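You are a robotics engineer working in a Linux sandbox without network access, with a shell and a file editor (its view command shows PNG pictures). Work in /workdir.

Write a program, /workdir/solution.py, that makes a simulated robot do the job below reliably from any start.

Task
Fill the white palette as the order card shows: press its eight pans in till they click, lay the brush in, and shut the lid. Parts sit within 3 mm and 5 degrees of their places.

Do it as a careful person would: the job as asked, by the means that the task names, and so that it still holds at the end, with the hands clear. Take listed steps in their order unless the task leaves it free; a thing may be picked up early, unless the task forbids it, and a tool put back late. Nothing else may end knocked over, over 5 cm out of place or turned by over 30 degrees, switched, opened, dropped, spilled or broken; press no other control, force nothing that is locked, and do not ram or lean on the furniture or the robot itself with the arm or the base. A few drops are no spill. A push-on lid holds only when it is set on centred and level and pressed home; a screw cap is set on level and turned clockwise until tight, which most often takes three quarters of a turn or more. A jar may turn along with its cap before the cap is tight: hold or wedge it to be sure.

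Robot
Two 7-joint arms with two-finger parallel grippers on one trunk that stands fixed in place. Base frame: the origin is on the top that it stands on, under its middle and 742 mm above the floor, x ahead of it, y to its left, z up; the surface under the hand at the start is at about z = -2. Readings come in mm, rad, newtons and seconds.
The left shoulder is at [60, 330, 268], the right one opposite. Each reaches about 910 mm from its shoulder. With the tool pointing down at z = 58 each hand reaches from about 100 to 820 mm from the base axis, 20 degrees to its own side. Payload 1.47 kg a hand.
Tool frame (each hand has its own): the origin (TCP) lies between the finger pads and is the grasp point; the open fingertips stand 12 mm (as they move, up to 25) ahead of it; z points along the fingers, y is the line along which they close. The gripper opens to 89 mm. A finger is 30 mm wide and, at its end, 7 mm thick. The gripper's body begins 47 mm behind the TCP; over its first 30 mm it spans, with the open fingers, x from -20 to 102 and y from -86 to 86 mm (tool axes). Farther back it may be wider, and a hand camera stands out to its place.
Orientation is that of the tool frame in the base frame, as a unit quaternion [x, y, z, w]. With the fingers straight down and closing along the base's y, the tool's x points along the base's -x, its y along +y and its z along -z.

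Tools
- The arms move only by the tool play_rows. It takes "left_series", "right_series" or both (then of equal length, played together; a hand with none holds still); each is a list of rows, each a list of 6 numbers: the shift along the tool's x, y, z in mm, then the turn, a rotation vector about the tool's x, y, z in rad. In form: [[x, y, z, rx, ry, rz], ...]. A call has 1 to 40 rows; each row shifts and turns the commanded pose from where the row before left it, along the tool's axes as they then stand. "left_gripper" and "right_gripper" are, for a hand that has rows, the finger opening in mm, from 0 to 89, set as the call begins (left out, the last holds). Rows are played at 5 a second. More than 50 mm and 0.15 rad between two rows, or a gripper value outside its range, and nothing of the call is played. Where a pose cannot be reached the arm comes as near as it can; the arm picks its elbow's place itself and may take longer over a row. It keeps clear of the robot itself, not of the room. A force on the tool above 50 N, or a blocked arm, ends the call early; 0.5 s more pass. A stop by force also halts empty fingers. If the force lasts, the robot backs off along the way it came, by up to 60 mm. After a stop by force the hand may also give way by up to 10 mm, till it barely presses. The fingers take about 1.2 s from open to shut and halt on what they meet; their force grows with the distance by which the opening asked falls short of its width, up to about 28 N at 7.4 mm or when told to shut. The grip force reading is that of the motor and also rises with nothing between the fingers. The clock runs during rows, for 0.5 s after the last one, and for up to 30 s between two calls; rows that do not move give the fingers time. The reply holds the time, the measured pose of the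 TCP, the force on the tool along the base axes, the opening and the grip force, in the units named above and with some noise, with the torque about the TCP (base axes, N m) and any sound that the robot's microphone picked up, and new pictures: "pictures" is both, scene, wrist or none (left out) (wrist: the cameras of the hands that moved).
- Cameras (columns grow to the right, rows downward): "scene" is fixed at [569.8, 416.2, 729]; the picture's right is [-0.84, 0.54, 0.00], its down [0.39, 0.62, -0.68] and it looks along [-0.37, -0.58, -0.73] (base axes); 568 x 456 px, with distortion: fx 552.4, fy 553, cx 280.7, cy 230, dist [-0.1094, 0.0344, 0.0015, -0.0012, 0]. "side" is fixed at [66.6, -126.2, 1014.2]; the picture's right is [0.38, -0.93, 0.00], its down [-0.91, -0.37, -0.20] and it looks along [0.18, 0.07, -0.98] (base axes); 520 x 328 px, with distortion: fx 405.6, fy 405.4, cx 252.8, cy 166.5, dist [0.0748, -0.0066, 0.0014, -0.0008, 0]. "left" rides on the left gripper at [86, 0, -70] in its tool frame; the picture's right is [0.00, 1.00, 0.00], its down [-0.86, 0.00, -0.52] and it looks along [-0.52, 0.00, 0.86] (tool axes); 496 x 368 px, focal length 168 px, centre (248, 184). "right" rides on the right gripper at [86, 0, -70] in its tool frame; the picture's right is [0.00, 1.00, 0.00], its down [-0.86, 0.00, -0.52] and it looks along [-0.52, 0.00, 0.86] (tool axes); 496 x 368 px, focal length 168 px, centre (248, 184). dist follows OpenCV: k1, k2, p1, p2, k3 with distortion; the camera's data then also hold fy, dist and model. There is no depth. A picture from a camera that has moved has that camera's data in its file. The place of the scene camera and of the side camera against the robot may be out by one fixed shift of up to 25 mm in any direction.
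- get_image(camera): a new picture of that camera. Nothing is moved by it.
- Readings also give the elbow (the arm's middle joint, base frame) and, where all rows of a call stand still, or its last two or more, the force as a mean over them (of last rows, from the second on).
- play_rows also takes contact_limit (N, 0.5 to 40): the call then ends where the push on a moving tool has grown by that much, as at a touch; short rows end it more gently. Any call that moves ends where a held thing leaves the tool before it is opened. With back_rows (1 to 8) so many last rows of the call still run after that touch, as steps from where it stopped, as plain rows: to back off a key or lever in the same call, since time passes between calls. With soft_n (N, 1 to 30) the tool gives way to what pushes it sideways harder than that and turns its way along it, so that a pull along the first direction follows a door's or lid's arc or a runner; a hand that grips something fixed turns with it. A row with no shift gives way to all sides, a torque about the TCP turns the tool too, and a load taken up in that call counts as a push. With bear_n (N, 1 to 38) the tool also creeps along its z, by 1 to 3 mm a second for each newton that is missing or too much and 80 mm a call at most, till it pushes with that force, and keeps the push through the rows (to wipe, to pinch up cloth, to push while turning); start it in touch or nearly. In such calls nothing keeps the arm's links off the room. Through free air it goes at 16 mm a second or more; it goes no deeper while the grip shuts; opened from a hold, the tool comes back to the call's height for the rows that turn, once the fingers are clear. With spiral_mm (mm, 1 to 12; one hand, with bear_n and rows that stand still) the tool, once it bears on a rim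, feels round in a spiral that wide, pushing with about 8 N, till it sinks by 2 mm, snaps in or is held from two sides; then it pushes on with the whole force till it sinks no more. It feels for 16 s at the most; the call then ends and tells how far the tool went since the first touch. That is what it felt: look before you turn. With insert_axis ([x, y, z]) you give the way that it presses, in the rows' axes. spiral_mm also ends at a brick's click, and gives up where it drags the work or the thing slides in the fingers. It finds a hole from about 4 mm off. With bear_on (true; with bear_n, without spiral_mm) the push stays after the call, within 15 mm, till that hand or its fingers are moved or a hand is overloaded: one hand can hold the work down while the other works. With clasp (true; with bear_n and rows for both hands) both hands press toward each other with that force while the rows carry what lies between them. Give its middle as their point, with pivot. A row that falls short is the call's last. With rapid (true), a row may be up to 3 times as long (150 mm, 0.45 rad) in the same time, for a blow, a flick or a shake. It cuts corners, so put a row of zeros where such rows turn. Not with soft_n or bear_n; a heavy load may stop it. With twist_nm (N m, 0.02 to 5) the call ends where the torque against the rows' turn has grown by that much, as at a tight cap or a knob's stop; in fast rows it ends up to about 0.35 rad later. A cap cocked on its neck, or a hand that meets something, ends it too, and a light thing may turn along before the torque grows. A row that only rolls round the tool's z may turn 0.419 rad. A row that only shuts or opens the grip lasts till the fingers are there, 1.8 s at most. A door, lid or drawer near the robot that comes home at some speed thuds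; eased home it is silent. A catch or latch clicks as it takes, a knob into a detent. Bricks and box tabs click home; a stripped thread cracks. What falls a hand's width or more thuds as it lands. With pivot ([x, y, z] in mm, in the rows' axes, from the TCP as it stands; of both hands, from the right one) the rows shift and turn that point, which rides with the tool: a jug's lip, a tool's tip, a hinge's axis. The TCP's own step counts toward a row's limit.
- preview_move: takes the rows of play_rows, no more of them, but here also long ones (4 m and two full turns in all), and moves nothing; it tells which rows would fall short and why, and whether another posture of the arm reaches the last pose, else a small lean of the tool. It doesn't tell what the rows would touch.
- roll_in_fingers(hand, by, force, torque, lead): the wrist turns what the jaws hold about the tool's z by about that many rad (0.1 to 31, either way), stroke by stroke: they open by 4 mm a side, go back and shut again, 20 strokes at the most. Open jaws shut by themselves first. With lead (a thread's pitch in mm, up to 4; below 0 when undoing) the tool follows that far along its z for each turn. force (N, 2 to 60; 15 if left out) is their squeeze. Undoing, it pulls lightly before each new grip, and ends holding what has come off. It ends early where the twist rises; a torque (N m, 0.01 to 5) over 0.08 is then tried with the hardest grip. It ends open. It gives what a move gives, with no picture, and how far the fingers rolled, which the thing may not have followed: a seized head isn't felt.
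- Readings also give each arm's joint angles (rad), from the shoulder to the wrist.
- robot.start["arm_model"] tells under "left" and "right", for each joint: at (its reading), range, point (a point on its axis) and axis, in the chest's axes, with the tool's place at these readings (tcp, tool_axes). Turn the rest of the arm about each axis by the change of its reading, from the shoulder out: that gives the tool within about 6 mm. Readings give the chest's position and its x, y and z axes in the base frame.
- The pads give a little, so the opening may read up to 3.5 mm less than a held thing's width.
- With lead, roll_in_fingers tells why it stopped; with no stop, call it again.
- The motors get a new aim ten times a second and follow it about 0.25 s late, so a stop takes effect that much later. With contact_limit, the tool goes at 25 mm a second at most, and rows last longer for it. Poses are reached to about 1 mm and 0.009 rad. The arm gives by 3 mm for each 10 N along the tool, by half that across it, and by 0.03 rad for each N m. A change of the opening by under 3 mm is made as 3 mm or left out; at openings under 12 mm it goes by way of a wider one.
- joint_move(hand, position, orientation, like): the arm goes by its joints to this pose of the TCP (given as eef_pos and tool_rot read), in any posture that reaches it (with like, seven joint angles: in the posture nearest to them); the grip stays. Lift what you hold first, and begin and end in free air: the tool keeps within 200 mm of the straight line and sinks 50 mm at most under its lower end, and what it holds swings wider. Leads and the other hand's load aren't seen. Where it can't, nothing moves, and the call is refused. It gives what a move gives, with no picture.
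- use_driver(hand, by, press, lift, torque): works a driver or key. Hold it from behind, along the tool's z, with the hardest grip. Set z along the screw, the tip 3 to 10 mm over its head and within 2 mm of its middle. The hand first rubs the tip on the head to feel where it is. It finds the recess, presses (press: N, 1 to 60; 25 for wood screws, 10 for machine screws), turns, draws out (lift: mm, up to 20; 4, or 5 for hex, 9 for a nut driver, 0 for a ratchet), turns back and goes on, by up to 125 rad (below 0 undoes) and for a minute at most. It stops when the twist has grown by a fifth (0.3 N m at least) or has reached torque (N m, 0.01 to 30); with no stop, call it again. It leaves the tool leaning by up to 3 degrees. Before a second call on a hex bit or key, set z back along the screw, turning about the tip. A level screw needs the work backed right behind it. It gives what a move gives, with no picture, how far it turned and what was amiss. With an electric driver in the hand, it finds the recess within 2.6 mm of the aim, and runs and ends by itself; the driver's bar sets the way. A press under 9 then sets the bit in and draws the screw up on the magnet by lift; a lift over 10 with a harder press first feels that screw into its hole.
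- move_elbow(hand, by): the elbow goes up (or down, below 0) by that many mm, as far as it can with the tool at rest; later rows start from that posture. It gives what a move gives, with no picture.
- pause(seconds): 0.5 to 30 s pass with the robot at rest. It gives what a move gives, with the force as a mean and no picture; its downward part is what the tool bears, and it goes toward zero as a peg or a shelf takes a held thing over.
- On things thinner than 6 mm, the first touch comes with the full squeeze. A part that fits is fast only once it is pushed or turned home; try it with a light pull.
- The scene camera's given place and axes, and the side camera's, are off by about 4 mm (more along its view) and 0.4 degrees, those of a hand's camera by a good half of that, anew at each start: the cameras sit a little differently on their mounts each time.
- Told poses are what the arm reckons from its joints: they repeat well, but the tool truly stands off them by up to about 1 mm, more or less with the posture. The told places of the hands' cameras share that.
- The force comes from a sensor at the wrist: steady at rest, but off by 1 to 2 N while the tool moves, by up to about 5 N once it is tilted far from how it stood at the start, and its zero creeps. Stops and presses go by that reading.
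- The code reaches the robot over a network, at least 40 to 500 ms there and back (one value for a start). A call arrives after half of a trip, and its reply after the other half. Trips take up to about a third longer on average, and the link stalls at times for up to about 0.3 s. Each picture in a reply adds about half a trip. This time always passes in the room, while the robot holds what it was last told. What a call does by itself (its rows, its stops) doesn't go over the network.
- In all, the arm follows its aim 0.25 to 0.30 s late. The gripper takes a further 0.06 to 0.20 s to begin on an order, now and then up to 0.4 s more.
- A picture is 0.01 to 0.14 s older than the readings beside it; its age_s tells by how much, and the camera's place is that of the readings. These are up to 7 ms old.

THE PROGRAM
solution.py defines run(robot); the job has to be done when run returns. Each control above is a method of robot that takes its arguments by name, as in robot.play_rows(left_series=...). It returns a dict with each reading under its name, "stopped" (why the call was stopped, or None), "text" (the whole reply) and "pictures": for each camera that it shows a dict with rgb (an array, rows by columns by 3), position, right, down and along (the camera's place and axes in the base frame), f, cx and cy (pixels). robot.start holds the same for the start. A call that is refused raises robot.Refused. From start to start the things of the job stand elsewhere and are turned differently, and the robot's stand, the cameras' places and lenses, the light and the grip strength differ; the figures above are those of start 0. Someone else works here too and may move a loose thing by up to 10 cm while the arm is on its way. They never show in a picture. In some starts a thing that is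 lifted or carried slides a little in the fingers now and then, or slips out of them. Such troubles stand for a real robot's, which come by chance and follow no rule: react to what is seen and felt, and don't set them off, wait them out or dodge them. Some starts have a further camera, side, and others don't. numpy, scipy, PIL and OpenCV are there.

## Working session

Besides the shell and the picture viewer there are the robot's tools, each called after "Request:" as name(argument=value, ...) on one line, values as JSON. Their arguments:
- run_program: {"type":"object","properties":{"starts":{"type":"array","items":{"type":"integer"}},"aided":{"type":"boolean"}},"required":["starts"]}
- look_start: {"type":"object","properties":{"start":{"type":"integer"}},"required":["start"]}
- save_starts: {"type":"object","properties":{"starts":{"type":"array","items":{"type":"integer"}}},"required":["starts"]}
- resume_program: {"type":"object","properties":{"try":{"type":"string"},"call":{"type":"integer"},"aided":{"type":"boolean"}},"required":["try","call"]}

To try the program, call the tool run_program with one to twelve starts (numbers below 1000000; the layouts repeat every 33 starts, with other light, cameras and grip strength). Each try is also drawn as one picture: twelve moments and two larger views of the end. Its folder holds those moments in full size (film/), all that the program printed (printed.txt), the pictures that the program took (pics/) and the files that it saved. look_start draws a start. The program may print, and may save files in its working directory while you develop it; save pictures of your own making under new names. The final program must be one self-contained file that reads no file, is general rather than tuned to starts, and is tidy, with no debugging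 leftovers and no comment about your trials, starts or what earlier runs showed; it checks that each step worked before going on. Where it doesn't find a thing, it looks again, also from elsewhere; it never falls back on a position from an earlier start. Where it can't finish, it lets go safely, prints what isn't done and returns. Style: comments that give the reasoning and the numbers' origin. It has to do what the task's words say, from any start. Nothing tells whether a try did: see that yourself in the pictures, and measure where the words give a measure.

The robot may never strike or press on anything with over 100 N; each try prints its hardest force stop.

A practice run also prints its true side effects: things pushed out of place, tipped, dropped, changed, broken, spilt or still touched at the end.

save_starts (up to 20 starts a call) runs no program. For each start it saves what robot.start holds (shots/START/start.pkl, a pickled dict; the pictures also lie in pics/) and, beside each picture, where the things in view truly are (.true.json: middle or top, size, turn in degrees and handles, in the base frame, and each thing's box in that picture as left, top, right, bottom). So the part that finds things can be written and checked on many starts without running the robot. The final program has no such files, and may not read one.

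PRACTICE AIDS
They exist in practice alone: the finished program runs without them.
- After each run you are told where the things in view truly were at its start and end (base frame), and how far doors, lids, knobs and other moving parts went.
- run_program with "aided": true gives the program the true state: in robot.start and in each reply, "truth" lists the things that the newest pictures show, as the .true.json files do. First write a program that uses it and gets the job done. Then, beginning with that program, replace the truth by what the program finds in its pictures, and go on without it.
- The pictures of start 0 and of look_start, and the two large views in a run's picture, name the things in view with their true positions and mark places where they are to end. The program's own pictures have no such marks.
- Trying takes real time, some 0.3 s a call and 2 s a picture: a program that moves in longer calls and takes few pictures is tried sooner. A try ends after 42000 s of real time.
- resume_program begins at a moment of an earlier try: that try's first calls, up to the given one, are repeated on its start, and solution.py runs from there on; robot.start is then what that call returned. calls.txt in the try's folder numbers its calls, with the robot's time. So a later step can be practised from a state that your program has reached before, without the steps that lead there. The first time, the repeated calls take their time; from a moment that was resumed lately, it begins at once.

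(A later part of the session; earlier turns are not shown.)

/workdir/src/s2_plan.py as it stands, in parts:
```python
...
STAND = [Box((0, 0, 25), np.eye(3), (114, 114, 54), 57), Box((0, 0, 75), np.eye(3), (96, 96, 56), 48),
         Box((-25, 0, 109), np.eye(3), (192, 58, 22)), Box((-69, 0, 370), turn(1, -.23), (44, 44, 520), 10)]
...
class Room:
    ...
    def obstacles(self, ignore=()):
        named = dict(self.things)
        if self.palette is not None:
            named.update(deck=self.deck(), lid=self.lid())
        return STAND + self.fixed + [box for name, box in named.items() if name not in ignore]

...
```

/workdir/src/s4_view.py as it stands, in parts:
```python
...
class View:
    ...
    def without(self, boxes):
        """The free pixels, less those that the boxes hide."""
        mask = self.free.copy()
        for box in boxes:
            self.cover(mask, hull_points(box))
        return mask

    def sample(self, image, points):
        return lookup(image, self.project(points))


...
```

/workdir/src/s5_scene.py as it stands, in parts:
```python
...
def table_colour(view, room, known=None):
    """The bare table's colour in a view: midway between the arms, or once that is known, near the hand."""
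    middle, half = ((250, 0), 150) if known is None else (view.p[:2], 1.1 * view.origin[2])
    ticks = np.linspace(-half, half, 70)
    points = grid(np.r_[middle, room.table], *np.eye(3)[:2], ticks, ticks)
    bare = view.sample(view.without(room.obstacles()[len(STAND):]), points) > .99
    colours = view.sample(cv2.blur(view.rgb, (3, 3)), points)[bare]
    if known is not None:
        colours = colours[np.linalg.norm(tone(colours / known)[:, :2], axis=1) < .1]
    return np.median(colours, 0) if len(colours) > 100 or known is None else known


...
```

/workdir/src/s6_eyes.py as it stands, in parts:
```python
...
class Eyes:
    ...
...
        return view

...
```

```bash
            # The lid is taken to be a little ahead, so that the intended touch doesn't count.
            trial.lid_angle, p = angle + .12 * sense, lid_push(room, angle, sense < 0, u, R)
            q = follow(trial, hand, q, R, [p - 30 * R[:, 2], p], hand_spheres(0), ('deck',))
            if q is None:
                break
        else:
            best, least = (reach, u), reach.cost + extra
    return best
'''
s=s.replace("        self.posture = {}\n","        self.posture = {}\n        self.failed = collections.Counter()  # grips that came to nothing, so that others get their turn\n")
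open(p,'w').write(s)

p='src/s1_geom.py';s=open(p).read()
s=s.replace('''def link_frames(''','''def low_corner(R, opening):
    """From the TCP to the fingertips' lowest point, or to their middle if they are level."""
    return R @ [-15 * np.sign(R[2, 0].round(1)), 0, finger_reach(opening)]


def link_frames(''')
open(p,'w').write(s)

p='src/s3_arms.py';s=open(p).read()
s=s.replace("        self.note(robot.start)\n","        self.heard = ''\n        self.note(robot.start)\n")
s=s.replace("        self.reading = reply\n","        self.reading = reply\n        self.heard += ' '.join(line for line in reply.get('text', '').splitlines() if line.startswith('heard'))\n")
s=s.replace('''    def set_opening(self, hand, opening):
''','''    def press(self, hand, sound):
        """From a touch, push down in steps of 6 N till the sound is heard, and let go; True if it was."""
        start, idle = self.aim[hand][0], self.force(hand)
        self.heard = ''
        for depth in (4, 2, 2, 2, 2, 2, 1.5, 1.5, 1.5):  # the arm gives 1 mm for 3 N
            force = self.force(hand) - idle
            if sound in self.heard or force[2] > 39:  # catches take 35 N at most, and calls stop at 50 N
                break
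            # Under load the tool strays sideways and would drag the palette: give way to that force.
            self.shift(hand, np.r_[.15 * force[:2], -depth], rest=2)
        self.move(hand, start + 2 * UP, step=6)
        return sound in self.heard

    def set_opening(self, hand, opening):
''')
s+='''
    def park(self, hand, q=None):
        q = parks(self.room, hand)[0] if q is None else q
        if abs(self.room.posture[hand] - q).max() > .3:
            self.travel(hand, q)

    def approach(self, reach, load=None):
        """To the point above a pose. Empty fingers travel at the narrower of their two openings."""
        hand = reach.hand
        self.park(OTHER[hand], reach.other)
        change = 0 if load is not None else reach.opening - self.opening(hand)
        if change < -1.5:
            self.set_opening(hand, reach.opening)
        self.travel(hand, reach.posture, load)
        if change > 1.5:
            self.set_opening(hand, reach.opening)

    def back_off(self, hand):
        """Out from among the things after a setback: back along the fingers or straight up."""
        p, R = self.aim[hand] = self.pose(hand)
        tool = hand_spheres(self.opening(hand))

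        def space(by):
            centres = placed(tool, p + by, R)
            gaps = np.minimum(box_distance(centres, self.room.obstacles()), centres[:, 2] - self.room.table)
            return (gaps - tool[:, 3]).min()

        if space(0) < 20:
            self.shift(hand, max((-40 * R[:, 2], 40 * UP, 0 * UP), key=lambda by: space(by) + space(by / 2)), step=12)
'''
open(p,'w').write(s)

p='src/s4_view.py';s=open(p).read()
s=s.replace("def __init__(self, picture, tool_pose, opening, camera_error, posture):","def __init__(self, picture, tool_pose, opening, posture, offset):").replace("self.R @ camera_error","self.R @ offset")
open(p,'w').write(s)
p='dev/vc.py';s=open(p).read()
s=s.replace("np.array(err,float),{k:np.array(st[k+'_joint angles']) for k in HANDS})","{k:np.array(st[k+'_joint angles']) for k in HANDS},np.array(err,float))").replace("'012345'","'0123456'")
open(p,'w').write(s)

p='src/s5_scene.py';s=open(p).read()
s=s.replace("def find_thing(top, name, near=None, within=25.):","def find_thing(top, name, near=None, on_table=True):").replace("< within\n","< 25\n").replace("(.5 * (top.share(table=1) - top.seen)","(.5 * on_table * (top.share(table=1) - top.seen)")
s=s.replace("def find_palette(","""def find_held_pan(view, pan):
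    \"\"\"A pan between the fingers, set right along the pads by the profile across its top.\"\"\"
    ticks = np.arange(-22, 22, .25)
    points = grid(pan.at(0, 0, PAN[2] / 2), pan.R[:, 0], pan.R[:, 1], ticks, np.arange(-10., 10.5))
    profile = view.sample((view.rgb / 255) ** GAMMA, points).mean(0)

    def misfit(shift, blur):
        # Even colours outside and on the two rims, and powder that is shaded across its width.
        x = ticks - shift
        steps = ndtr((x[:, None] - [-10, -9, 9, 10]) / blur)
        powder = steps[:, 1] - steps[:, 2]
        basis, seen = np.c_[np.ones(len(x)), steps, powder * x, powder * x * x][abs(x) < 12], profile[abs(x) < 12]
        return ((basis @ np.linalg.lstsq(basis, seen, rcond=None)[0] - seen) ** 2).mean() / seen.var(0).mean()

    shift, _ = min(itertools.product(np.arange(-8, 8, .1), (.45, .7, 1.)), key=lambda trial: misfit(*trial))
    return Box(pan.at(shift, 0, 0), pan.R, PAN)


def find_held_brush(view, brush):
    \"\"\"The brush between the fingers, set right lengthwise by the two ends of its pink handle.\"\"\"
    ticks = np.arange(-70, 70, .25)
    points = grid(brush.at(0, 0, 5), brush.R[:, 0], brush.R[:, 1], ticks, np.arange(-2., 2.5))
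    rise = ndimage.gaussian_filter1d(view.sample(view.tones, points)[..., 0].mean(0), 5, order=1)
    length = int(HANDLE[0] / .25)
    return Box(brush.at(ticks[(rise[:-length] - rise[length:]).argmax()] + HANDLE[0] / 2, 0, 0), brush.R, BRUSH)


def find_palette(""")
open(p,'w').write(s)
p='src/s0_head.py';s=open(p).read()
s=s.replace("from scipy.spatial.transform import Rotation\n","from scipy.spatial.transform import Rotation\nfrom scipy.special import ndtr\n")
open(p,'w').write(s)
E
cat > src/s6_eyes.py <<'E'


# =============================================================================================
# Looking round
# =============================================================================================
CAMERA = np.array([86., 0., -70.])  # in the tool frame
AREA = (-70, -800), (560, 720)  # all of the table that the hands can reach
# The left hand's first round as (x, y, z, yaw, tilt): the card, then the table from its middle outward.
TOUR = [(330, 110, 230, -2.95, -.7), (250, 120, 250, -np.pi / 2, 0), (310, 340, 250, -np.pi / 2, 0),
        (200, 520, 250, np.pi / 2, 0)]
MISSING, GLIMPSED, SEEN = range(3)
LEAST_SCORE = .35  # things in plain view score 0.5 to 0.85, and the bare table nothing


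def card_block(face, width=CARD_WIDTH):
    return Box(face.at(0, CARD_LENGTH / 2, -75), face.R, (width, CARD_LENGTH, 150))


class Eyes:
    """Takes pictures with the hand cameras and keeps the room up to date with what they show."""

    def __init__(self, robot, arms, room):
        self.robot, self.arms, self.room = robot, arms, room
        self.offset, self.table_colour = {}, {}
        # The loose things, look-alikes first: the brush has the colour of one pan, its stand of another.
        self.trust = dict.fromkeys(['brush', 'stand', *PAN_COLOURS], MISSING)
        self.taken = set()  # those in a hand or in their place
        self.mirages = []  # what looked like a thing, but left the fingers empty
        self.rng = np.random.default_rng(0)

    def shoot(self, hand):
        picture = self.robot.get_image(camera=hand)['pictures'][hand]
        return picture, self.arms.pose(hand), self.arms.opening(hand), self.room.posture

    def view(self, hand, shot=None):
        view = View(*(shot or self.shoot(hand)), self.offset[hand])
        label(view, table_colour(view, self.room, self.table_colour[hand]))
        return view

    def tour(self, hand, shift):
        """One hand's round of views, which also tell how its camera sits and sees the table."""
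        shots, side = [], SIDE[hand]
        self.arms.park(OTHER[hand])
        for *p, yaw, tilt in TOUR:
            pose = (p + shift) * [1, side, 1], pointing_down(yaw * side, tilt)
            found = best_posture(self.room, hand, *pose, hand_spheres(89))
            if found is not None:
                self.arms.travel(hand, found[0])
                shots.append(self.shoot(hand))
        if not shots:
            raise Setback(f'the {hand} hand gets no view of the table')
        views = [View(*shot, np.zeros(3)) for shot in shots]
        errors, shares = map(np.array, zip(*map(camera_error, views)))
        self.offset[hand] = np.median(errors[shares >= .8 * shares.max()], 0)
        self.table_colour[hand] = table_colour(min(views, key=lambda view: np.hypot(*view.p[:2])), self.room)
        return [self.view(hand, shot) for shot in shots]

    def survey(self, shift):
        """Find everything; returns the colours that the card asks for."""
        room, arms = self.room, self.arms
        for hand in HANDS:
            if arms.pose(hand)[0][2] < 315:  # the card, the tallest thing, ends at 265
                arms.move(hand, np.r_[arms.aim[hand][0][:2], 320], step=45)
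        # Till they are found, the card may lean anywhere ahead, and cartons or the lid stand anywhere.
        room.fixed = [card_block(card_at(400, 0), 900), Box((300, 0, 50), np.eye(3), (900, 1800, 130))]
        inner_first = sorted(HANDS, key=lambda hand: SIDE[hand] * arms.pose(hand)[0][1])
        views = [view for hand in inner_first for view in self.tour(hand, shift)]
        if not self.refind_palette(views, *AREA):
            raise Setback("the palette isn't in sight")
        room.lid_angle = find_lid_angle(views, room)
        score, face = find_card([view for view in views if view.R[0, 2] > .3], room.table)
        order = read_card(views, face) if score > .4 else None  # the card scores 1 or more
        if order is None:
            raise Setback("the order card isn't in sight")
        room.fixed = [card_block(face)] + find_cartons(views, room.table, (250, -900), (720, 900))
        self.notice(views, *AREA, 1.5)
        return order

    def refind_palette(self, views, low, high, hidden=()):
        score, rough = find_palette(TopView(views, self.room.table + DECK[2], low, high, 3., hidden), self.room.filled)
        return score > .35 and self.refit_palette(views, rough, hidden)

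    def refit_palette(self, views, rough, hidden):
        palette = fit_palette(views, self.room, rough, hidden)
        if palette is not None:
            self.room.palette, self.room.table = palette, palette.p[2]
        return palette is not None

    def check_palette(self, view, hidden=()):
        """Measure the palette anew; False if it isn't where it was, so that plans have to change."""
        old = self.room.palette
        if not (self.refit_palette([view], old, [*hidden, *lid_frame(self.room)])
                or self.refind_palette([view], old.p[:2] - 240, old.p[:2] + 240, hidden)):
            raise PaletteLost("the palette isn't where it was")
        new = self.room.palette
        return np.linalg.norm(new.p - old.p) + 100 * abs(wrap(new.yaw - old.yaw)) < 12

    def seek_palette(self):
        for _ in range(6):
            view = self.look_at(self.room.palette.p + np.r_[self.rng.uniform(-60, 60, 2), 8], (250, 320))
            if view is not None and self.refind_palette([view], *AREA):
                self.room.lid_angle = find_lid_angle([view], self.room)
                return
        raise Setback("the palette isn't in sight")

    def notice(self, views, low, high, step):
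        """Bring the loose things up to date. One that is missing stays an obstacle where it was."""
        room = self.room
        top = TopView(views, room.table + 9, low, high, step, [room.deck(12), *lid_frame(room), *room.fixed])
        for name in [name for name in self.trust if name not in self.taken]:
            old = room.things[name] if self.trust[name] else None
            in_view = 1 if old is None else top.sees(old)
            if in_view > (.95 if self.trust[name] == SEEN else .5):
                score, thing = find_thing(top, name, old)
                if score < LEAST_SCORE and old is not None and in_view > .8:
                    self.trust[name] = MISSING
                    score, thing = find_thing(top, name)
                if score >= LEAST_SCORE and box_distance(thing.p, self.mirages) > 0:
                    room.things[name] = thing
                    self.trust[name] = SEEN if score > .45 and top.sees(thing) > .95 else GLIMPSED
            if name not in PAN_COLOURS and self.trust[name]:
                top.hide(room.things[name])

    def glance(self, view):
        middle = (view.p + view.origin)[:2] / 2
        self.notice([view], middle - 190, middle + 190, 1.2)

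    def on_deck(self, view, name, height):
        """A thing that lies on the palette with its colour at that height, or None."""
        room = self.room
        hidden = [room.seat(well) for well in room.filled] + lid_frame(room)
        top = TopView([view], room.table + height, room.palette.p[:2] - 150, room.palette.p[:2] + 150, 1., hidden)
        score, thing = find_thing(top, name, on_table=False)
        return thing if score > LEAST_SCORE and room.over_deck(thing.p) else None

    def look_at(self, point, heights=(150, 250)):
        """A view of a point from a new side with a clear line of sight, or None if there is none."""
        room, rng = self.room, self.rng
        blinds = STAND + room.fixed + lid_frame(room)
        blinds += [Box(SHOULDER[hand] * [1, 1, .6], np.eye(3), (100, 100, 320), 50) for hand in HANDS]
        options = []
        for _ in range(150):
            R = pointing_down(rng.uniform(-np.pi, np.pi))
            # These directions lie in the sharp part of the picture, ahead of the fingers.
            camera = point + rng.uniform(*heights) * R @ [rng.uniform(.1, .55), rng.uniform(-.7, .7), -1]
            hidden = (box_distance(np.linspace(point + 22 * RING[::2], camera, 35), blinds) < 1).any(0).mean()
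            options.append((hidden + np.linalg.norm(camera - point) / 600, camera - R @ CAMERA, R))
        for _, p, R in sorted(options, key=lambda option: option[0]):
            for hand in sorted(HANDS, key=lambda hand: np.linalg.norm(self.arms.pose(hand)[0] - p)):
                reach = plan_reach(room, hand, p + R[:, 2], R, self.arms.opening(hand), back=1.)
                if reach is not None and reach.cost < .7:
                    self.arms.approach(reach)
                    return self.view(hand)
        return None

    def seek(self, name):
        """Make sure of where a thing is: look where it was, where things hide, then everywhere."""
        room = self.room
        nooks = [room.palette.at(u, 95, 0)[:2] for u in (-70, 70)]
        nooks += [(x, y * side) for side in (1, -1) for x, y in ((-10, 420), (10, 170))]
        rest = [(x, y * side) for side in (1, -1) for x, y in ((180, 90), (370, 90), (370, 300), (180, 300),
                                                               (130, 500), (330, 500), (230, 670))]
        places = [np.r_[xy, room.table + 9] for xy in nooks + rest]
        if name in room.things:
            last = room.things[name].p
            places = [last, last] + sorted(places, key=lambda place: np.linalg.norm(place - last))
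        glimpses = 0
        while self.trust[name] != SEEN and not (self.trust[name] and glimpses >= 2):
            if not places:
                raise Setback(f"the {name} one isn't to be found")
            glimpses += self.trust[name]
            view = self.look_at(room.things[name].p if self.trust[name] else places.pop(0))
            if view is not None:
                self.glance(view)
                dropped = None if self.trust[name] or name in ('white', 'black') else self.on_deck(view, name, 16)
                if dropped is not None:
                    room.things[name] = dropped
                    break
        self.trust[name] = SEEN
E
cat > src/s7_job.py <<'E'


# =============================================================================================
# The job
# =============================================================================================
Held = collections.namedtuple('Held', 'hand name well grip load')  # load is its Box in the tool frame


class Job:
    def __init__(self, robot):
        self.room = Room()
        self.arms = Arms(robot, self.room)
        self.eyes = Eyes(robot, self.arms, self.room)
        self.held = None
        self.order = None

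    # ---- taking and laying down

    def carried(self):
        """The held thing in the base frame."""
        (p, R), load = self.arms.pose(self.held.hand), self.held.load
        return Box(p + R @ load.p, R @ load.R, load.size)

    def in_tool(self, hand, thing):
        p, R = self.arms.pose(hand)
        return Box((thing.p - p) @ R, R.T @ thing.R, thing.size)

    def descend(self, reach, p, R):
        """Down the planned way to a corrected pose, and on till something is felt; returns the way back."""
        arms, hand = self.arms, reach.hand
        way = [p + reach.back * share for share in (1, .7, .4, 6 / reach.back[2])]
        ignore = ('table', 'deck', *self.room.things)
        if follow(self.room, hand, self.room.posture[hand], R, way, hand_spheres(reach.opening), ignore, -4) is None:
            raise Setback('the way down is no longer free')
        arms.move(hand, way[0], R)
        if not (arms.touch(hand, way[-1] - way[0], 5, 4) or arms.touch(hand, -17 * UP)):
            raise Setback('the hand feels no ground')
        if np.linalg.norm(arms.pose(hand)[0] - arms.aim[hand][0]) > 3:
            raise Setback('the arm falls short')
        return way[0]

    def pick(self, name, well, option):
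        """Take a thing; False if a close look shows that it lies otherwise than planned."""
        room, arms, (_, grip, reach) = self.room, self.arms, option
        hand, planned = reach.hand, room.things[name]
        room.failed[name, hand, grip.quarter, grip.tilt] += 1
        arms.approach(reach)
        self.eyes.glance(self.eyes.view(hand))
        thing = room.things[name]
        p, R = grip.pose(thing)
        tool = hand_spheres(reach.opening)
        neighbours = [box for other, box in room.things.items() if other != name]
        if (not self.eyes.trust[name] or np.linalg.norm(thing.p - planned.p) > 12
                or abs(wrap(thing.yaw - planned.yaw)) > .25
                or (box_distance(placed(tool, p, R), neighbours) < tool[:, 3] - 2).any()):
            room.failed[name, hand, grip.quarter, grip.tilt] -= .9
            return False
        above = self.descend(reach, p, R)
        width = grip.width(thing)
        ground = arms.pose(hand)[0][2] + low_corner(R, reach.opening)[2]
        arms.shift(hand, (grip.tip_gap + low_corner(R, reach.opening)[2] - low_corner(R, width)[2]) * UP)
        # Asking for 8 mm less than the width gives the full grip.
        if abs(arms.set_opening(hand, width - 8) - width) > 2.5:
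            arms.set_opening(hand, reach.opening)
            self.eyes.trust[name] = MISSING
            raise Setback(f'the fingers missed the {name} one')
        room.failed[name, hand, grip.quarter, grip.tilt] -= 1
        thing = room.things.pop(name)
        load = self.in_tool(hand, Box([*thing.p[:2], ground + thing.size[2] / 2], thing.R, thing.size))
        load.p[1] = 0  # the fingers centre what they grip
        self.held = Held(hand, name, well, grip, load)
        self.eyes.taken.add(name)
        arms.play(hand, [(point, R) for point in np.linspace(arms.aim[hand][0] + 5 * UP, above, 4)])
        return True

    def still_holds(self):
        return abs(self.arms.opening(self.held.hand) - self.held.grip.width(self.held.load)) < 4

    def forget_load(self, trust):
        """The held thing now lies under the hand."""
        thing, name = self.carried(), self.held.name
        thing.p[2] = self.room.table + thing.size[2] / 2 + DECK[2] * self.room.over_deck(thing.p)
        self.room.things[name] = Box(thing.p, turn(2, thing.yaw), thing.size)
        self.eyes.taken.discard(name)
        self.eyes.trust[name] = trust
        self.held = None

    def release(self, play):
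        if not self.still_holds():
            raise Setback('the load is gone')
        self.arms.set_opening(self.held.hand, self.held.grip.width(self.held.load) + play)
        self.forget_load(SEEN)

    def lay_aside(self):
        hand, name, well, grip, load = self.held
        reach = plan_aside(self.room, hand, name, well, grip, self.carried()).reach
        if reach is None:
            raise Setback('there is no free spot on the table')
        self.arms.approach(reach, load)
        above = self.descend(reach, reach.p, reach.R)
        self.release(10)
        self.arms.move(hand, above, step=12)

    def fetch(self, wells):
        """Get one of the things, given as {name: well}, into a hand in a final grip."""
        room = self.room
        for _ in range(10):
            for name in wells:
                self.eyes.seek(name)
            plans = [(*plan_fetch(room, name, well), name) for name, well in wells.items()]
            option, angle, name = min(plans, key=lambda plan: plan[0].cost)
            wells = {name: wells[name]}
            if option.reach is None:
                self.eyes.trust[name] = GLIMPSED
                raise Setback(f'neither hand can reach the {name} one')
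            if angle != room.lid_angle:
                self.swing_lid(angle)
            elif self.pick(name, wells[name], option):
                if option.grip.final:
                    return
                self.lay_aside()
        raise Setback('the thing keeps getting away')

    # ---- the palette

    def hover(self):
        """Bring the held thing over its place and measure the palette; returns (Option, View)."""
        hand, _, well, grip, load = self.held
        for _ in range(4):
            option = cheapest(place for place in plan_places(self.room, well, [hand])
                              if (place.grip.tilt, place.grip.shift) == (grip.tilt, grip.shift))
            if option.reach is None:
                break
            self.arms.approach(option.reach, load)
            if not self.still_holds():
                raise Setback('the load is gone')
            view = self.eyes.view(hand)
            if self.measure_palette(view):
                return option, view
        raise Setback("the place can't be reached in this grip")

    def measure_palette(self, view):
        thing = self.carried()
        return self.eyes.check_palette(view, [Box(thing.p, thing.R, thing.size + 5)])

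    def feel_into_well(self, hand, target):
        """Set the held pan down round the target, a TCP at the deck's height, till it sinks in.

        The well leaves only 0.5 mm on each side, about what vision and the arm are good for.
        Each miss rules out the places round it, and the next try goes where most chance is left.
        """
        arms, axes = self.arms, self.room.palette.R[:, :2]
        offsets = patch((7, 5), spacing=.2)
        chance = (1 + ((offsets / [1.1, .8]) ** 2).sum(1)) ** -2.5
        fits = (abs(offsets[:, None] - offsets) < .45).all(2)
        for _ in range(14):
            (aim, R), stands = arms.aim[hand], arms.pose(hand)[0]
            goal = aim + target + axes @ offsets[(fits @ chance).argmax()] - stands
            # Always coming from the same side makes the joints stick in the same way.
            side = 2 * turn(2, heading(goal - SHOULDER[hand]))[:, 1]
            arms.play(hand, [(aim + 3 * UP, R), (goal + 4 * UP + side, R), (goal + 2 * UP, R)])
            arms.touch(hand, -7 * UP, step=.8)
            landed = arms.pose(hand)[0] - target
            if landed[2] < -1.3:
                return True
            chance[(abs(offsets - landed @ axes) < .45).all(1)] *= .1
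        return False

    def set_pan(self, wells):
        room, arms = self.room, self.arms
        self.fetch(wells)
        (_, grip, reach), view = self.hover()
        hand, name, well = self.held[:3]
        # Set down 4 mm off on purpose, the pan stands on the deck. That gives the deck's height by
        # feel, and a picture in which the pan and its well compare without parallax.
        seat = room.seat(well, DECK[2])
        R = grip.pose(seat)[1]
        load = self.in_tool(hand, find_held_pan(view, self.carried()))
        above = self.descend(reach, seat.at(0, 4, 0) - R @ load.p, R)
        view = self.eyes.view(hand)
        if not self.measure_palette(view):
            raise Setback('the palette has moved')
        seat, pan = room.seat(well, DECK[2]), self.carried()
        pan.p[2] = seat.p[2]
        if not self.feel_into_well(hand, arms.pose(hand)[0] + seat.p - find_held_pan(view, pan).p):
            raise Setback(f"the {name} pan doesn't go into its well")
        # A pan slides in the grip at 20 N, which is less than its catch may need: press from above.
        top = arms.aim[hand][0] + press_pose(room, well, grip)[0] - grip.pose(room.seat(well, 5.5))[0]
        self.release(7)
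        arms.play(hand, [(np.r_[arms.aim[hand][0][:2], top[2] + 5], R), (top + 5 * UP, R)])
        arms.set_opening(hand, 0)
        clicked = arms.touch(hand, -10 * UP) and arms.press(hand, 'snap')
        arms.move(hand, above, step=15)
        if not clicked:
            raise Setback(f"the {name} pan didn't click")
        room.filled.add(well)
        del room.things[name]
        self.eyes.taken.add(name)

    def lay_brush(self):
        room, arms = self.room, self.arms
        self.fetch({'brush': None})
        (_, grip, reach), view = self.hover()
        hand, seat = self.held.hand, room.seat(None)
        R = grip.pose(seat)[1]
        load = self.in_tool(hand, find_held_brush(view, self.carried()))
        above = self.descend(reach, seat.p - R @ load.p, R)
        self.release(7)
        arms.move(hand, above, step=8)
        view = self.eyes.view(hand)
        self.eyes.check_palette(view, [seat])
        brush, seat = self.eyes.on_deck(view, 'brush', 13), room.seat(None)
        if brush is None:
            self.eyes.trust['brush'] = MISSING
            raise Setback("the brush isn't in its trough")
        room.things['brush'] = brush
        if np.linalg.norm(seat.local(brush.p)[:2]) > 3 or abs(wrap(brush.yaw - seat.yaw, np.pi)) > np.radians(4):
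            raise Setback('the brush lies askew')
        del room.things['brush']
        self.eyes.taken.add('brush')

    def swing_lid(self, target):
        """Push the lid to an angle. It must go along its arc, for the palette slides at 1 N."""
        room, arms = self.room, self.arms
        for _ in range(4):
            plan = plan_lid(room, target)
            if plan is None:
                raise Setback("neither hand can reach the lid")
            reach, u = plan
            hand, R, before = reach.hand, reach.R, room.palette
            arms.approach(reach)
            if self.eyes.check_palette(self.eyes.view(hand)):
                break
        else:
            raise Setback('the palette keeps moving')
        closing = target < room.lid_angle
        arms.move(hand, room.palette.at(*before.local(reach.p)) + reach.back)
        if arms.touch(hand, -reach.back, 5, 4):
            raise Setback('the fingers are stopped on their way to the lid')
        angles = np.linspace(room.lid_angle, target, int(abs(target - room.lid_angle) / .06) + 2)
        arc = [lid_push(room, angle, closing, u, R) for angle in angles]
        points = [*np.linspace(arms.aim[hand][0], arc[0], 4)[1:-1], *arc]
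        if arms.play(hand, [(point, R) for point in points], contact_limit=9)['stopped']:
            arms.aim[hand] = arms.pose(hand)
        away = arms.aim[hand][0] + (6 if closing else -6) * room.lid(target).R[:, 2] * [1, 1, closing]
        arms.play(hand, [(away - rise * R[:, 2], R) for rise in (0, 10, 22, 35)])
        room.lid_angle = target
        view = self.eyes.view(hand)
        self.eyes.check_palette(view)
        seen = find_lid_angle([view], room)
        if abs(seen - target) > .2:
            room.lid_angle = seen
            raise Setback("the lid didn't follow")

    def shut_lid(self):
        room, arms = self.room, self.arms
        if room.lid_angle > 1.2 and plan_lid(room, .1) is None:
            self.swing_lid(1.)
        if room.lid_angle > .2:
            self.swing_lid(.1)
        options = []
        for hand, quarter, tilt, u in itertools.product(HANDS, range(4), (0, .3, -.3), (0, 35, -35)):
            # The catch is at the middle of the front bar.
            R = pointing_down(room.palette.yaw + quarter * np.pi / 2, tilt)
            p = room.palette.at(u, HINGE[1] - LID_LENGTH + 7, HINGE[2] + LID_THICKNESS + 3) - low_corner(R, 0)
            reach = plan_reach(room, hand, p, R, 0, ('deck', 'lid'))
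            if reach is not None:
                options.append(Option(reach.cost + 2 * abs(tilt) + abs(u) / 40, None, reach))
        reach = cheapest(options).reach
        if reach is None:
            raise Setback("neither hand can reach the lid's catch")
        arms.approach(reach)
        arms.heard = ''
        above = self.descend(reach, reach.p, reach.R)
        clicked = 'click' in arms.heard or arms.press(reach.hand, 'click')
        arms.move(reach.hand, above, step=15)
        if not clicked:
            raise PaletteLost("the lid didn't click")

    # ---- the whole

    def recover(self, setback):
        """Back to empty hands that are clear of everything."""
        if self.held is not None and not self.still_holds():
            self.forget_load(MISSING)
        for hand in HANDS:
            self.arms.back_off(hand)
        if self.held is not None:
            self.lay_aside()
        if isinstance(setback, PaletteLost):
            self.eyes.seek_palette()

    def attempt(self, step, *arguments, tries=6):
        """Repeat a step till it works; False if it never does."""
        setback = None
        for _ in range(tries):
            try:
                if setback is not None or self.held is not None:
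                    self.recover(setback)
                step(*arguments)
                return True
            except Setback as error:
                setback = error
                print(f'Setback: {error}')
        return False

    def survey(self):
        # A repeated round looks from other places.
        shift = self.eyes.rng.uniform(-50, 50, 3) * bool(self.eyes.offset)
        self.order = self.eyes.survey(shift)

    def work(self):
        """Do the steps in their order; returns what isn't done."""
        if not self.attempt(self.survey):
            return ['the pans', 'the brush', 'the lid']
        filled, given_up = self.room.filled, set()
        while len(filled | given_up) < len(self.order):
            left = [well for well in range(len(self.order)) if well not in filled | given_up]
            # The row grows from one pan outward, so that each new pan has an empty well beside it.
            wells = [well for well in left if {well - 1, well + 1} & (filled | given_up)] or left
            if not self.attempt(self.set_pan, {self.order[well]: well for well in wells}):
                given_up.add(wells[0])
        if given_up:
            return [f'the {self.order[well]} pan' for well in sorted(given_up)] + ['the brush', 'the lid']
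        if not self.attempt(self.lay_brush):
            return ['the brush', 'the lid']
        return [] if self.attempt(self.shut_lid) else ['the lid']

    def withdraw(self):
        for hand in HANDS:
            self.arms.back_off(hand)
            self.arms.park(hand)


def run(robot):
    job = Job(robot)
    undone = job.work()
    job.attempt(job.withdraw)
    print('Not done: ' + ', '.join(undone) if undone else 'The palette is filled and shut.')
E
python - <<'E'
p='/workdir/src/s3_arms.py';s=open(p).read()
s=s.replace('''def rows_through(''','''class PaletteLost(Setback):
    """A setback after which the palette itself has to be found again."""


def rows_through(''')
open(p,'w').write(s)
E
cat > dev/dbg.py <<'E'


# ---- development logging (wraps the real functions; changes no behaviour)
import traceback
TAP = None
def _true(name):
    return TAP.T.get({'brush': 'double brush', 'stand': 'brush stand'}.get(name, name + ' eyeshadow pan'))
def _err(name, b):
    t = _true(name)
    if not t: return '%s' % b.p.round(0)
    return '%s err %s %.0fdeg tilt %s' % (b.p.round(0), (-b.local(np.array(t['centre']))).round(1), np.degrees(wrap(b.yaw - np.radians(t['yaw']), np.pi)), t.get('tilt'))
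def _wrap(owner, name, after):
    f = getattr(owner, name) if owner else globals()[name]
    def g(*a, **k):
        t = _time.process_time(); r = f(*a, **k)
        try: after(r, _time.process_time() - t, *a, **k)
        except Exception as e: log('   # log error', name, repr(e))
        return r
    g.__code__ = g.__code__.replace(co_name='do')
    setattr(owner, name, g) if owner else globals().__setitem__(name, g)
def _opt(o): return 'none' if o.reach is None else 'c%.2f %s q%d t%.2f s%d %s open%d' % (o.cost, o.reach.hand[0], o.grip.quarter, o.grip.tilt, o.grip.shift, 'final' if o.grip.final else 'ASIDE', o.reach.opening)
_wrap(None, 'plan_fetch', lambda r, t, room, n, w: log('   # plan', n, _opt(r[0]), 'lid %.0f' % np.degrees(r[1]), '%.1fs' % t))
_wrap(None, 'plan_aside', lambda r, t, *a: log('   # aside', _opt(r), r.reach and r.reach.p.round(), '%.1fs' % t))
_wrap(None, 'plan_lid', lambda r, t, room, a: log('   # lidplan %.0f' % np.degrees(a), r and (r[0].hand, r[0].cost, r[1], r[0].R[:, 2].round(2)), '%.1fs' % t))
_wrap(None, 'find_lid_angle', lambda r, t, *a: log('   # lid seen %.0f' % np.degrees(r), TAP.T.get('refill palette lid', {}).get('now')))
def _held(r, t, v, b): log('   # held', JOB.held.name, 'shift %.2f' % b.local(r.p)[0], _err(JOB.held.name, r)); TAP.shots[-1]['held'] = (JOB.held.name, b.p, b.R, r.p)
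_wrap(None, 'find_held_pan', _held); _wrap(None, 'find_held_brush', _held)
def _pal(r, t, views, room, p, hidden=(), *a):
    l = TAP.T.get('refill palette lid')
    log('   # palette', r and (r.p.round(2), round(np.degrees(r.yaw), 2), 'moved', p.local(r.p).round(2), 'err', l and (HINGE - r.local(np.array(l['pivot']))).round(1)))
    TAP.shots[-1]['pal'] = (p.p, p.R, set(room.filled), room.lid_angle, [(b.p, b.R, b.size) for b in hidden])
_wrap(None, 'fit_palette', _pal)
_last = {}
def _not(r, t, s, *a):
    o = []
    for n, b in s.room.things.items():
        old = _last.get(n); tr = _true(n)
        if old is None or np.linalg.norm((old[0].p - b.p)[:2]) > 5 or old[1] != s.trust[n]:
            o.append('%s:%d:%s' % (n, s.trust[n], '%.0f' % np.linalg.norm((b.p - tr['centre'])[:2]) if tr else b.p[:2].round()))
        _last[n] = b, s.trust[n]
    if o: log('   # notice', *o)
_wrap(Eyes, 'notice', _not)
_wrap(Eyes, 'on_deck', lambda r, t, s, v, n, h: log('   # on deck', n, r and (_err(n, r), s.room.palette.local(r.p).round(1))))
_wrap(Job, 'feel_into_well', lambda r, t, s, h, tg: log('   # feel', s.held.name, r, 'tries', sum('feel_into' in x and 'touch' in x for x in TAP.tags[-1 - TAP.tags[::-1].index(next(x for x in TAP.tags[::-1] if 'feel_into' not in x)):]), 'at tool xyz', ((s.arms.pose(h)[0] - tg) @ pointing_down(heading(s.arms.pose(h)[1][:, 0]))).round(2), 'target', tg.round(2)))
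_init = Job.__init__
def _i(s, r):
    global JOB
    _init(s, r); JOB = s
Job.__init__ = _i
_print = print
def print(*a, **k):
    if 'file' not in k: log('   !!', *a); _print('[%d]' % TAP.n, *[str(x)[:110] for x in a])
    else: _print(*a, **k)
_run = run
def run(robot):
    global TAP
    TAP = Tap(robot)
    try: _run(TAP)
    except Exception: _print(traceback.format_exc()[-900:])
    finally: TAP.dump()
    _print('time', TAP.last['time'], 'cpu %.0f' % _time.process_time())
E
python - <<'E'
p='/workdir/dev/tap.py';s=open(p).read()
s=s.replace("s.tag = ''; s.take","s.tag = ''; s.tags = []; s.take").replace("            s.n += 1; s.take(r)\n","            s.n += 1; s.take(r); s.tags.append(s.tag)\n").replace("'<listcomp>')","'<listcomp>', 'work', 'attempt', 'shoot', 'view')")
open(p,'w').write(s)
E
cat > dev/mk.sh <<'E'
#!/bin/bash
cd /workdir; if [ "$1" = final ]; then cat src/s[0-9]*.py > solution.py; else cat src/s[0-9]*.py dev/tap.py dev/dbg.py $1 > solution.py; fi; python -m py_compile solution.py && wc -l solution.py
E
chmod +x dev/mk.sh; dev/mk.sh
cat > dev/feas.py <<'E'
import sys; sys.path.insert(0,"/workdir/dev")
from common import *
import build,time; build.load(globals(),'012'); exec(open('/workdir/dev/troom.py').read())
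ORDER='white pink gold orange teal brown purple black'.split()
def opt(o): return 'NONE' if o.reach is None else '%s%.1f%s%s'%(o.reach.hand[0],o.cost,'t%.2f'%o.grip.tilt if o.grip.tilt else '','' if o.grip.final else '*')
for s in (map(int,sys.argv[1:]) if sys.argv[1:] else range(33)):
    T=truth(s)
    if s+33<40: T={**truth(s+33),**T}
    room=room_from_truth(T);room.posture={h:PARKS[0] for h in HANDS};t0=time.time();out=[];done=set()
    while 'brush' in room.things:
        left=[w for w in range(8) if w not in room.filled]
        wells={ORDER[w]:w for w in ([w for w in left if {w-1,w+1}&room.filled] or left)} or {'brush':None}
        for it in range(8):
            o,a,n=min([(*plan_fetch(room,n,w),n) for n,w in wells.items()],key=lambda p:p[0].cost);w=wells[n];wells={n:w}
            if o.reach is None: out.append(n[:3]+':NONE');break
            if a!=room.lid_angle:
                pl=plan_lid(room,a);out.append('lid%.0f(%s)'%(np.degrees(a),'%.1f,%d'%(pl[0].cost,pl[1]) if pl else 'NONE'));room.lid_angle=a;continue
            if o.cost>1 or not o.grip.final: out.append(n[:3]+':'+opt(o))
            if o.grip.final: break
            th=room.things.pop(n);r=plan_aside(room,o.reach.hand,n,w,o.grip,th)
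            if r.reach is None: out.append('NOSPOT');room.things[n]=th;break
            p,R=o.grip.pose(th);room.things[n]=Box(r.reach.p+r.reach.R@((th.p-p)@R),r.reach.R@R.T@th.R,th.size)
        else: out.append('LOOP')
        del room.things[n]
        if w is not None: room.filled.add(w)
    pl=plan_lid(room,.1)
    print(s,*out,'| shut','%.1f,%d,%.1f'%(pl[0].cost,pl[1],pl[0].R[2,0]) if pl else 'NONE','%.0fs'%(time.time()-t0),flush=True)
E
(python dev/feas.py $(seq 0 2 32) > tmp/f0.txt 2>&1 &  python dev/feas.py $(seq 1 2 31) > tmp/f1.txt 2>&1; wait); sort -n tmp/f0.txt tmp/f1.txt
```

```text
1884 solution.py
0 pin:r2.6t-0.62* | shut 0.2,0,0.0 6s
1 pin:r2.7t-0.45* bru:r1.5* | shut 0.2,0,0.0 5s
2 lid100(0.2,0) bla:r2.0t-0.25* whi:l3.7t-0.62* lid126(0.0,0) | shut 0.2,0,0.0 13s
3 bro:l2.2t-0.45* | shut 0.2,0,0.0 4s
4 tea:l1.4t-0.25 | shut 0.2,0,0.0 4s
5 lid100(0.2,0) ora:r2.1t-0.45* whi:r1.2* bla:l3.1t0.80* bru:r3.4t-0.45* lid126(0.0,0) | shut 0.2,0,0.0 13s
6 gol:r1.7t-0.25* lid100(0.2,0) lid126(0.0,0) | shut 0.2,0,0.0 7s
7 lid100(0.2,0) gol:r1.1t0.25 lid126(0.0,0) | shut 0.2,0,0.0 7s
8 lid100(0.2,0) pur:r1.5t-0.25 lid126(0.0,0) | shut 0.2,0,0.0 4s
9 bru:l2.9t0.65* | shut 0.2,0,0.0 6s
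10 lid100(0.2,0) bro:l2.2t-0.45* lid126(0.0,0) | shut 0.2,0,0.0 7s
11 whi:l2.3t-0.45* bru:r1.3t0.25 | shut 0.2,0,0.0 7s
12 whi:l1.3* lid100(0.2,0) ora:l2.3t-0.45* lid126(0.0,0) | shut 0.2,0,0.0 9s
13 bro:r1.9t-0.25* lid100(0.2,0) bla:r1.7t-0.25* lid126(0.0,0) | shut 0.2,0,0.0 5s
14 lid100(0.2,0) bro:l1.7t-0.25* lid126(0.0,0) | shut 0.2,0,0.0 13s
15 | shut 0.2,-92,0.0 5s
16 whi:r2.3t-0.45* | shut 1.4,45,0.0 6s
17 pur:l1.7t-0.25 lid100(0.2,0) lid46(0.0,0) tea:r2.5* lid126(0.3,0) | shut 0.2,0,0.0 10s
18 pur:r2.3t-0.45* whi:NONE | shut 0.2,0,0.0 5s
19 | shut 0.2,0,0.0 4s
20 pin:l1.7t-0.25* lid100(0.2,0) whi:r4.5t-0.45* bla:l5.0t-0.62* lid126(0.0,0) | shut 0.2,0,0.0 17s
21 ora:r2.1t-0.25* lid100(0.2,0) lid126(0.0,0) | shut 0.2,0,0.0 6s
22 lid100(0.2,0) tea:r1.8t0.25* lid126(0.0,0) bro:r1.9t-0.25 lid46(0.2,0) bla:r2.4* lid100(0.3,0) lid126(0.0,0) | shut 0.2,0,0.0 13s
23 bru:l1.5* | shut 0.2,0,0.0 4s
24 lid100(0.2,0) lid126(0.0,0) | shut 0.2,0,0.0 6s
25 pur:l2.2t-0.45* | shut 0.2,0,0.0 6s
26 lid100(0.2,0) lid126(0.0,0) | shut 0.2,0,0.0 9s
27 ora:l1.7t-0.25* bla:l1.2t-0.25 | shut 0.2,0,0.0 6s
28 lid60(0.2,0) pur:l2.2* lid126(0.0,0) bla:l1.7t-0.25* | shut 0.2,0,0.0 7s
29 lid100(0.2,0) ora:l1.7t-0.25* lid126(0.0,0) | shut 0.2,0,0.0 7s
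30 gol:r2.0t-0.25* bla:r2.8t-0.45* | shut 0.2,0,0.0 7s
31 bro:r3.0t0.65* lid100(0.2,0) lid126(0.0,0) | shut 0.2,0,0.0 6s
32 ora:r4.3t-0.62* tea:l2.2t-0.45* bro:r2.1t0.45* | shut 0.2,0,0.0 12s
```

Request:
run_program(starts=[0], aided=true)

```text
start 0: the program ran to its end; ended at 217 s after 126 calls; force stops 0; side effects: none; picture: runs/011_start0/film.png
truly, at the start (base frame, mm): refill palette middle [289.0, -228.0, 4.0], turned -176.0 degrees; double brush middle [52.0, -118.0, 4.0], turned 77.0 degrees; white eyeshadow pan middle [226.0, -122.0, 3.0], turned -5.0 degrees; pink eyeshadow pan middle [88.0, -3.0, 3.0], turned 3.0 degrees; gold eyeshadow pan middle [231.0, -19.0, 3.0], turned 76.0 degrees; orange eyeshadow pan middle [134.0, -131.0, 3.0], turned 146.0 degrees; teal eyeshadow pan middle [348.0, 65.0, 3.0], turned -42.0 degrees; brown eyeshadow pan middle [172.0, -47.0, 3.0], turned 2.0 degrees; purple eyeshadow pan middle [126.0, -236.0, 3.0], turned 33.0 degrees; black eyeshadow pan middle [117.0, 221.0, 3.0], turned 49.0 degrees; carton of brushes middle [494.0, -601.0, 43.0], turned -84.0 degrees; order card middle [581.0, -80.0, 131.0], turned -85.0 degrees; brush stand middle [223.0, -469.0, 6.0], turned -5.0 degrees; refill palette lid middle [295.0, -309.0, 41.0], turned to 125.8 degrees (shut 0.0, open 135.0); green eyeshadow pan middle [257.0, -361.0, 3.0], turned -93.0 degrees; blue eyeshadow pan middle [220.0, 43.0, 3.0], turned -96.0 degrees
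truly, at the end (base frame, mm): refill palette middle [289.0, -228.0, 4.0], turned -176.0 degrees; double brush middle [52.0, -118.0, 4.0], turned 77.0 degrees; white eyeshadow pan middle [226.0, -122.0, 3.0], turned -5.0 degrees; pink eyeshadow pan middle [88.0, -3.0, 3.0], turned 3.0 degrees; gold eyeshadow pan middle [231.0, -19.0, 3.0], turned 76.0 degrees; orange eyeshadow pan middle [134.0, -131.0, 3.0], turned 146.0 degrees; teal eyeshadow pan middle [348.0, 65.0, 3.0], turned -42.0 degrees; brown eyeshadow pan middle [172.0, -47.0, 3.0], turned 2.0 degrees; purple eyeshadow pan middle [126.0, -236.0, 3.0], turned 33.0 degrees; black eyeshadow pan middle [117.0, 221.0, 3.0], turned 49.0 degrees
truly, parts that move: refill palette lid turns from 0 (shut) to 135 (open) degrees: 125.8 at the start, 125.8 to 125.8 on the way, 125.8 at the end
  return _methods._mean(a, axis=axis, dtype=dtype,
  ret = um.true_divide(
[21] Setback: the palette isn't in sight
[41] Setback: the palette isn't in sight
[62] Setback: the palette isn't in sight
[83] Setback: the palette isn't in sight
[104] Setback: the palette isn't in sight
[125] Setback: the palette isn't in sight
[126] Not done: the pans, the brush, the lid
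time 217.2 cpu 7
```

```bash
cd /workdir; python - <<'E'
p='src/s5_scene.py';s=open(p).read()
s=s.replace("""    bare = view.sample(view.without(room.obstacles()[len(STAND):]), points) > .99
    colours = view.sample(cv2.blur(view.rgb, (3, 3)), points)[bare]
""","""    colours = view.sample(cv2.blur(view.rgb, (3, 3)), points)[view.sample(view.free, points) > .99]
""")
open(p,'w').write(s)
E
python dev/t_survey.py | cut -c1-200 | grep -v "^010" ; dev/mk.sh
```

```text
     bru 0.68 0/1 sta 0.61 7/1 whi 0.78 1/0 pin 0.81 1/1 gol 0.79 2/1 ora 0.65 0/1 tea 0.86 0/1 bro 0.73 1/1 pur 0.62 1/1 bla 0.35 5/18 blu 0.76 1/1 gre 0.68 1/0
     bru 0.63 1/0 sta 0.67 1/1 whi 0.72 1/0 pin 0.58 2/3 gol 0.63 3/2 ora 0.66 2/3 tea 0.80 1/1 bro 0.81 2/1 pur 0.73 3/6 bla 0.57 3/1 blu 0.73 1/1 gre 0.77 3/1
     bru 0.54 3/4 sta 0.69 2/1 whi 0.80 1/1 pin 0.58 1/4 gol 0.66 1/1 ora 0.69 0/4 tea 0.74 1/3 bro 0.60 1/3 pur 0.79 1/1 bla 0.61 0/1 blu 0.70 1/0 gre 0.00 251/80
     bru 0.70 2/0 sta 0.59 8/0 whi 0.69 2/1 pin 0.79 0/0 gol 0.60 1/2 ora 0.77 1/0 tea 0.83 2/0 bro 0.69 3/0 pur 0.72 1/1 bla 0.74 0/0 blu 0.80 1/1 gre 0.81 0/1
     bru 0.75 1/0 sta 0.57 2/2 whi 0.62 3/5 pin 0.79 1/1 gol 0.66 0/0 ora 0.51 1/3 tea 0.79 1/1 bro 0.82 1/0 pur 0.65 2/7 bla 0.48 2/0 blu 0.82 1/0 gre 0.65 0/0
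     bru 0.77 0/0 sta 0.62 3/2 whi 0.59 1/5 pin 0.69 0/1 gol 0.64 1/1 ora 0.56 3/0 tea 0.78 1/2 bro 0.53 1/1 pur 0.77 1/1 bla 0.75 1/1 blu 0.85 1/3 gre 0.57 1/1
     bru 0.67 1/1 sta 0.59 1/0 whi 0.45 9/70 pin 0.58 2/1 gol 0.45 3/2 ora 0.72 1/1 tea 0.70 1/0 bro 0.78 0/1 pur 0.53 1/4 bla 0.00 392/27 blu 0.72 1/1 gre 0.76 2/2
1883 solution.py
```

Request:
run_program(starts=[0], aided=true)

```text
start 0: the program ran to its end; ended at 654 s after 368 calls; force stops 0; side effects: none; picture: runs/012_start0/film.png
truly, at the start (base frame, mm): refill palette middle [289.0, -228.0, 4.0], turned -176.0 degrees; double brush middle [52.0, -118.0, 4.0], turned 77.0 degrees; white eyeshadow pan middle [226.0, -122.0, 3.0], turned -5.0 degrees; pink eyeshadow pan middle [88.0, -3.0, 3.0], turned 3.0 degrees; gold eyeshadow pan middle [231.0, -19.0, 3.0], turned 76.0 degrees; orange eyeshadow pan middle [134.0, -131.0, 3.0], turned 146.0 degrees; teal eyeshadow pan middle [348.0, 65.0, 3.0], turned -42.0 degrees; brown eyeshadow pan middle [172.0, -47.0, 3.0], turned 2.0 degrees; purple eyeshadow pan middle [126.0, -236.0, 3.0], turned 33.0 degrees; black eyeshadow pan middle [117.0, 221.0, 3.0], turned 49.0 degrees; carton of brushes middle [494.0, -601.0, 43.0], turned -84.0 degrees; order card middle [581.0, -80.0, 131.0], turned -85.0 degrees; brush stand middle [223.0, -469.0, 6.0], turned -5.0 degrees; refill palette lid middle [295.0, -309.0, 41.0], turned to 125.8 degrees (shut 0.0, open 135.0); green eyeshadow pan middle [257.0, -361.0, 3.0], turned -93.0 degrees; blue eyeshadow pan middle [220.0, 43.0, 3.0], turned -96.0 degrees
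truly, at the end (base frame, mm): refill palette middle [289.0, -227.0, 4.0], turned -176.0 degrees; double brush middle [289.0, -249.0, 8.0], turned 4.0 degrees; white eyeshadow pan middle [371.0, -198.0, 7.0], turned 4.0 degrees; pink eyeshadow pan middle [347.0, -200.0, 7.0], turned 4.0 degrees; gold eyeshadow pan middle [323.0, -202.0, 7.0], turned -176.0 degrees; orange eyeshadow pan middle [299.0, -204.0, 7.0], turned 4.0 degrees; teal eyeshadow pan middle [275.0, -205.0, 7.0], turned 5.0 degrees; brown eyeshadow pan middle [251.0, -207.0, 7.0], turned -176.0 degrees; purple eyeshadow pan middle [227.0, -209.0, 7.0], turned 4.0 degrees; black eyeshadow pan middle [203.0, -211.0, 7.0], turned -176.0 degrees
truly, parts that move: refill palette lid turns from 0 (shut) to 135 (open) degrees: 125.8 at the start, -0 to 131.8 on the way, -0 at the end
[166] Setback: the left arm refuses its way
[367] The palette is filled and shut.
time 653.7 cpu 28
```

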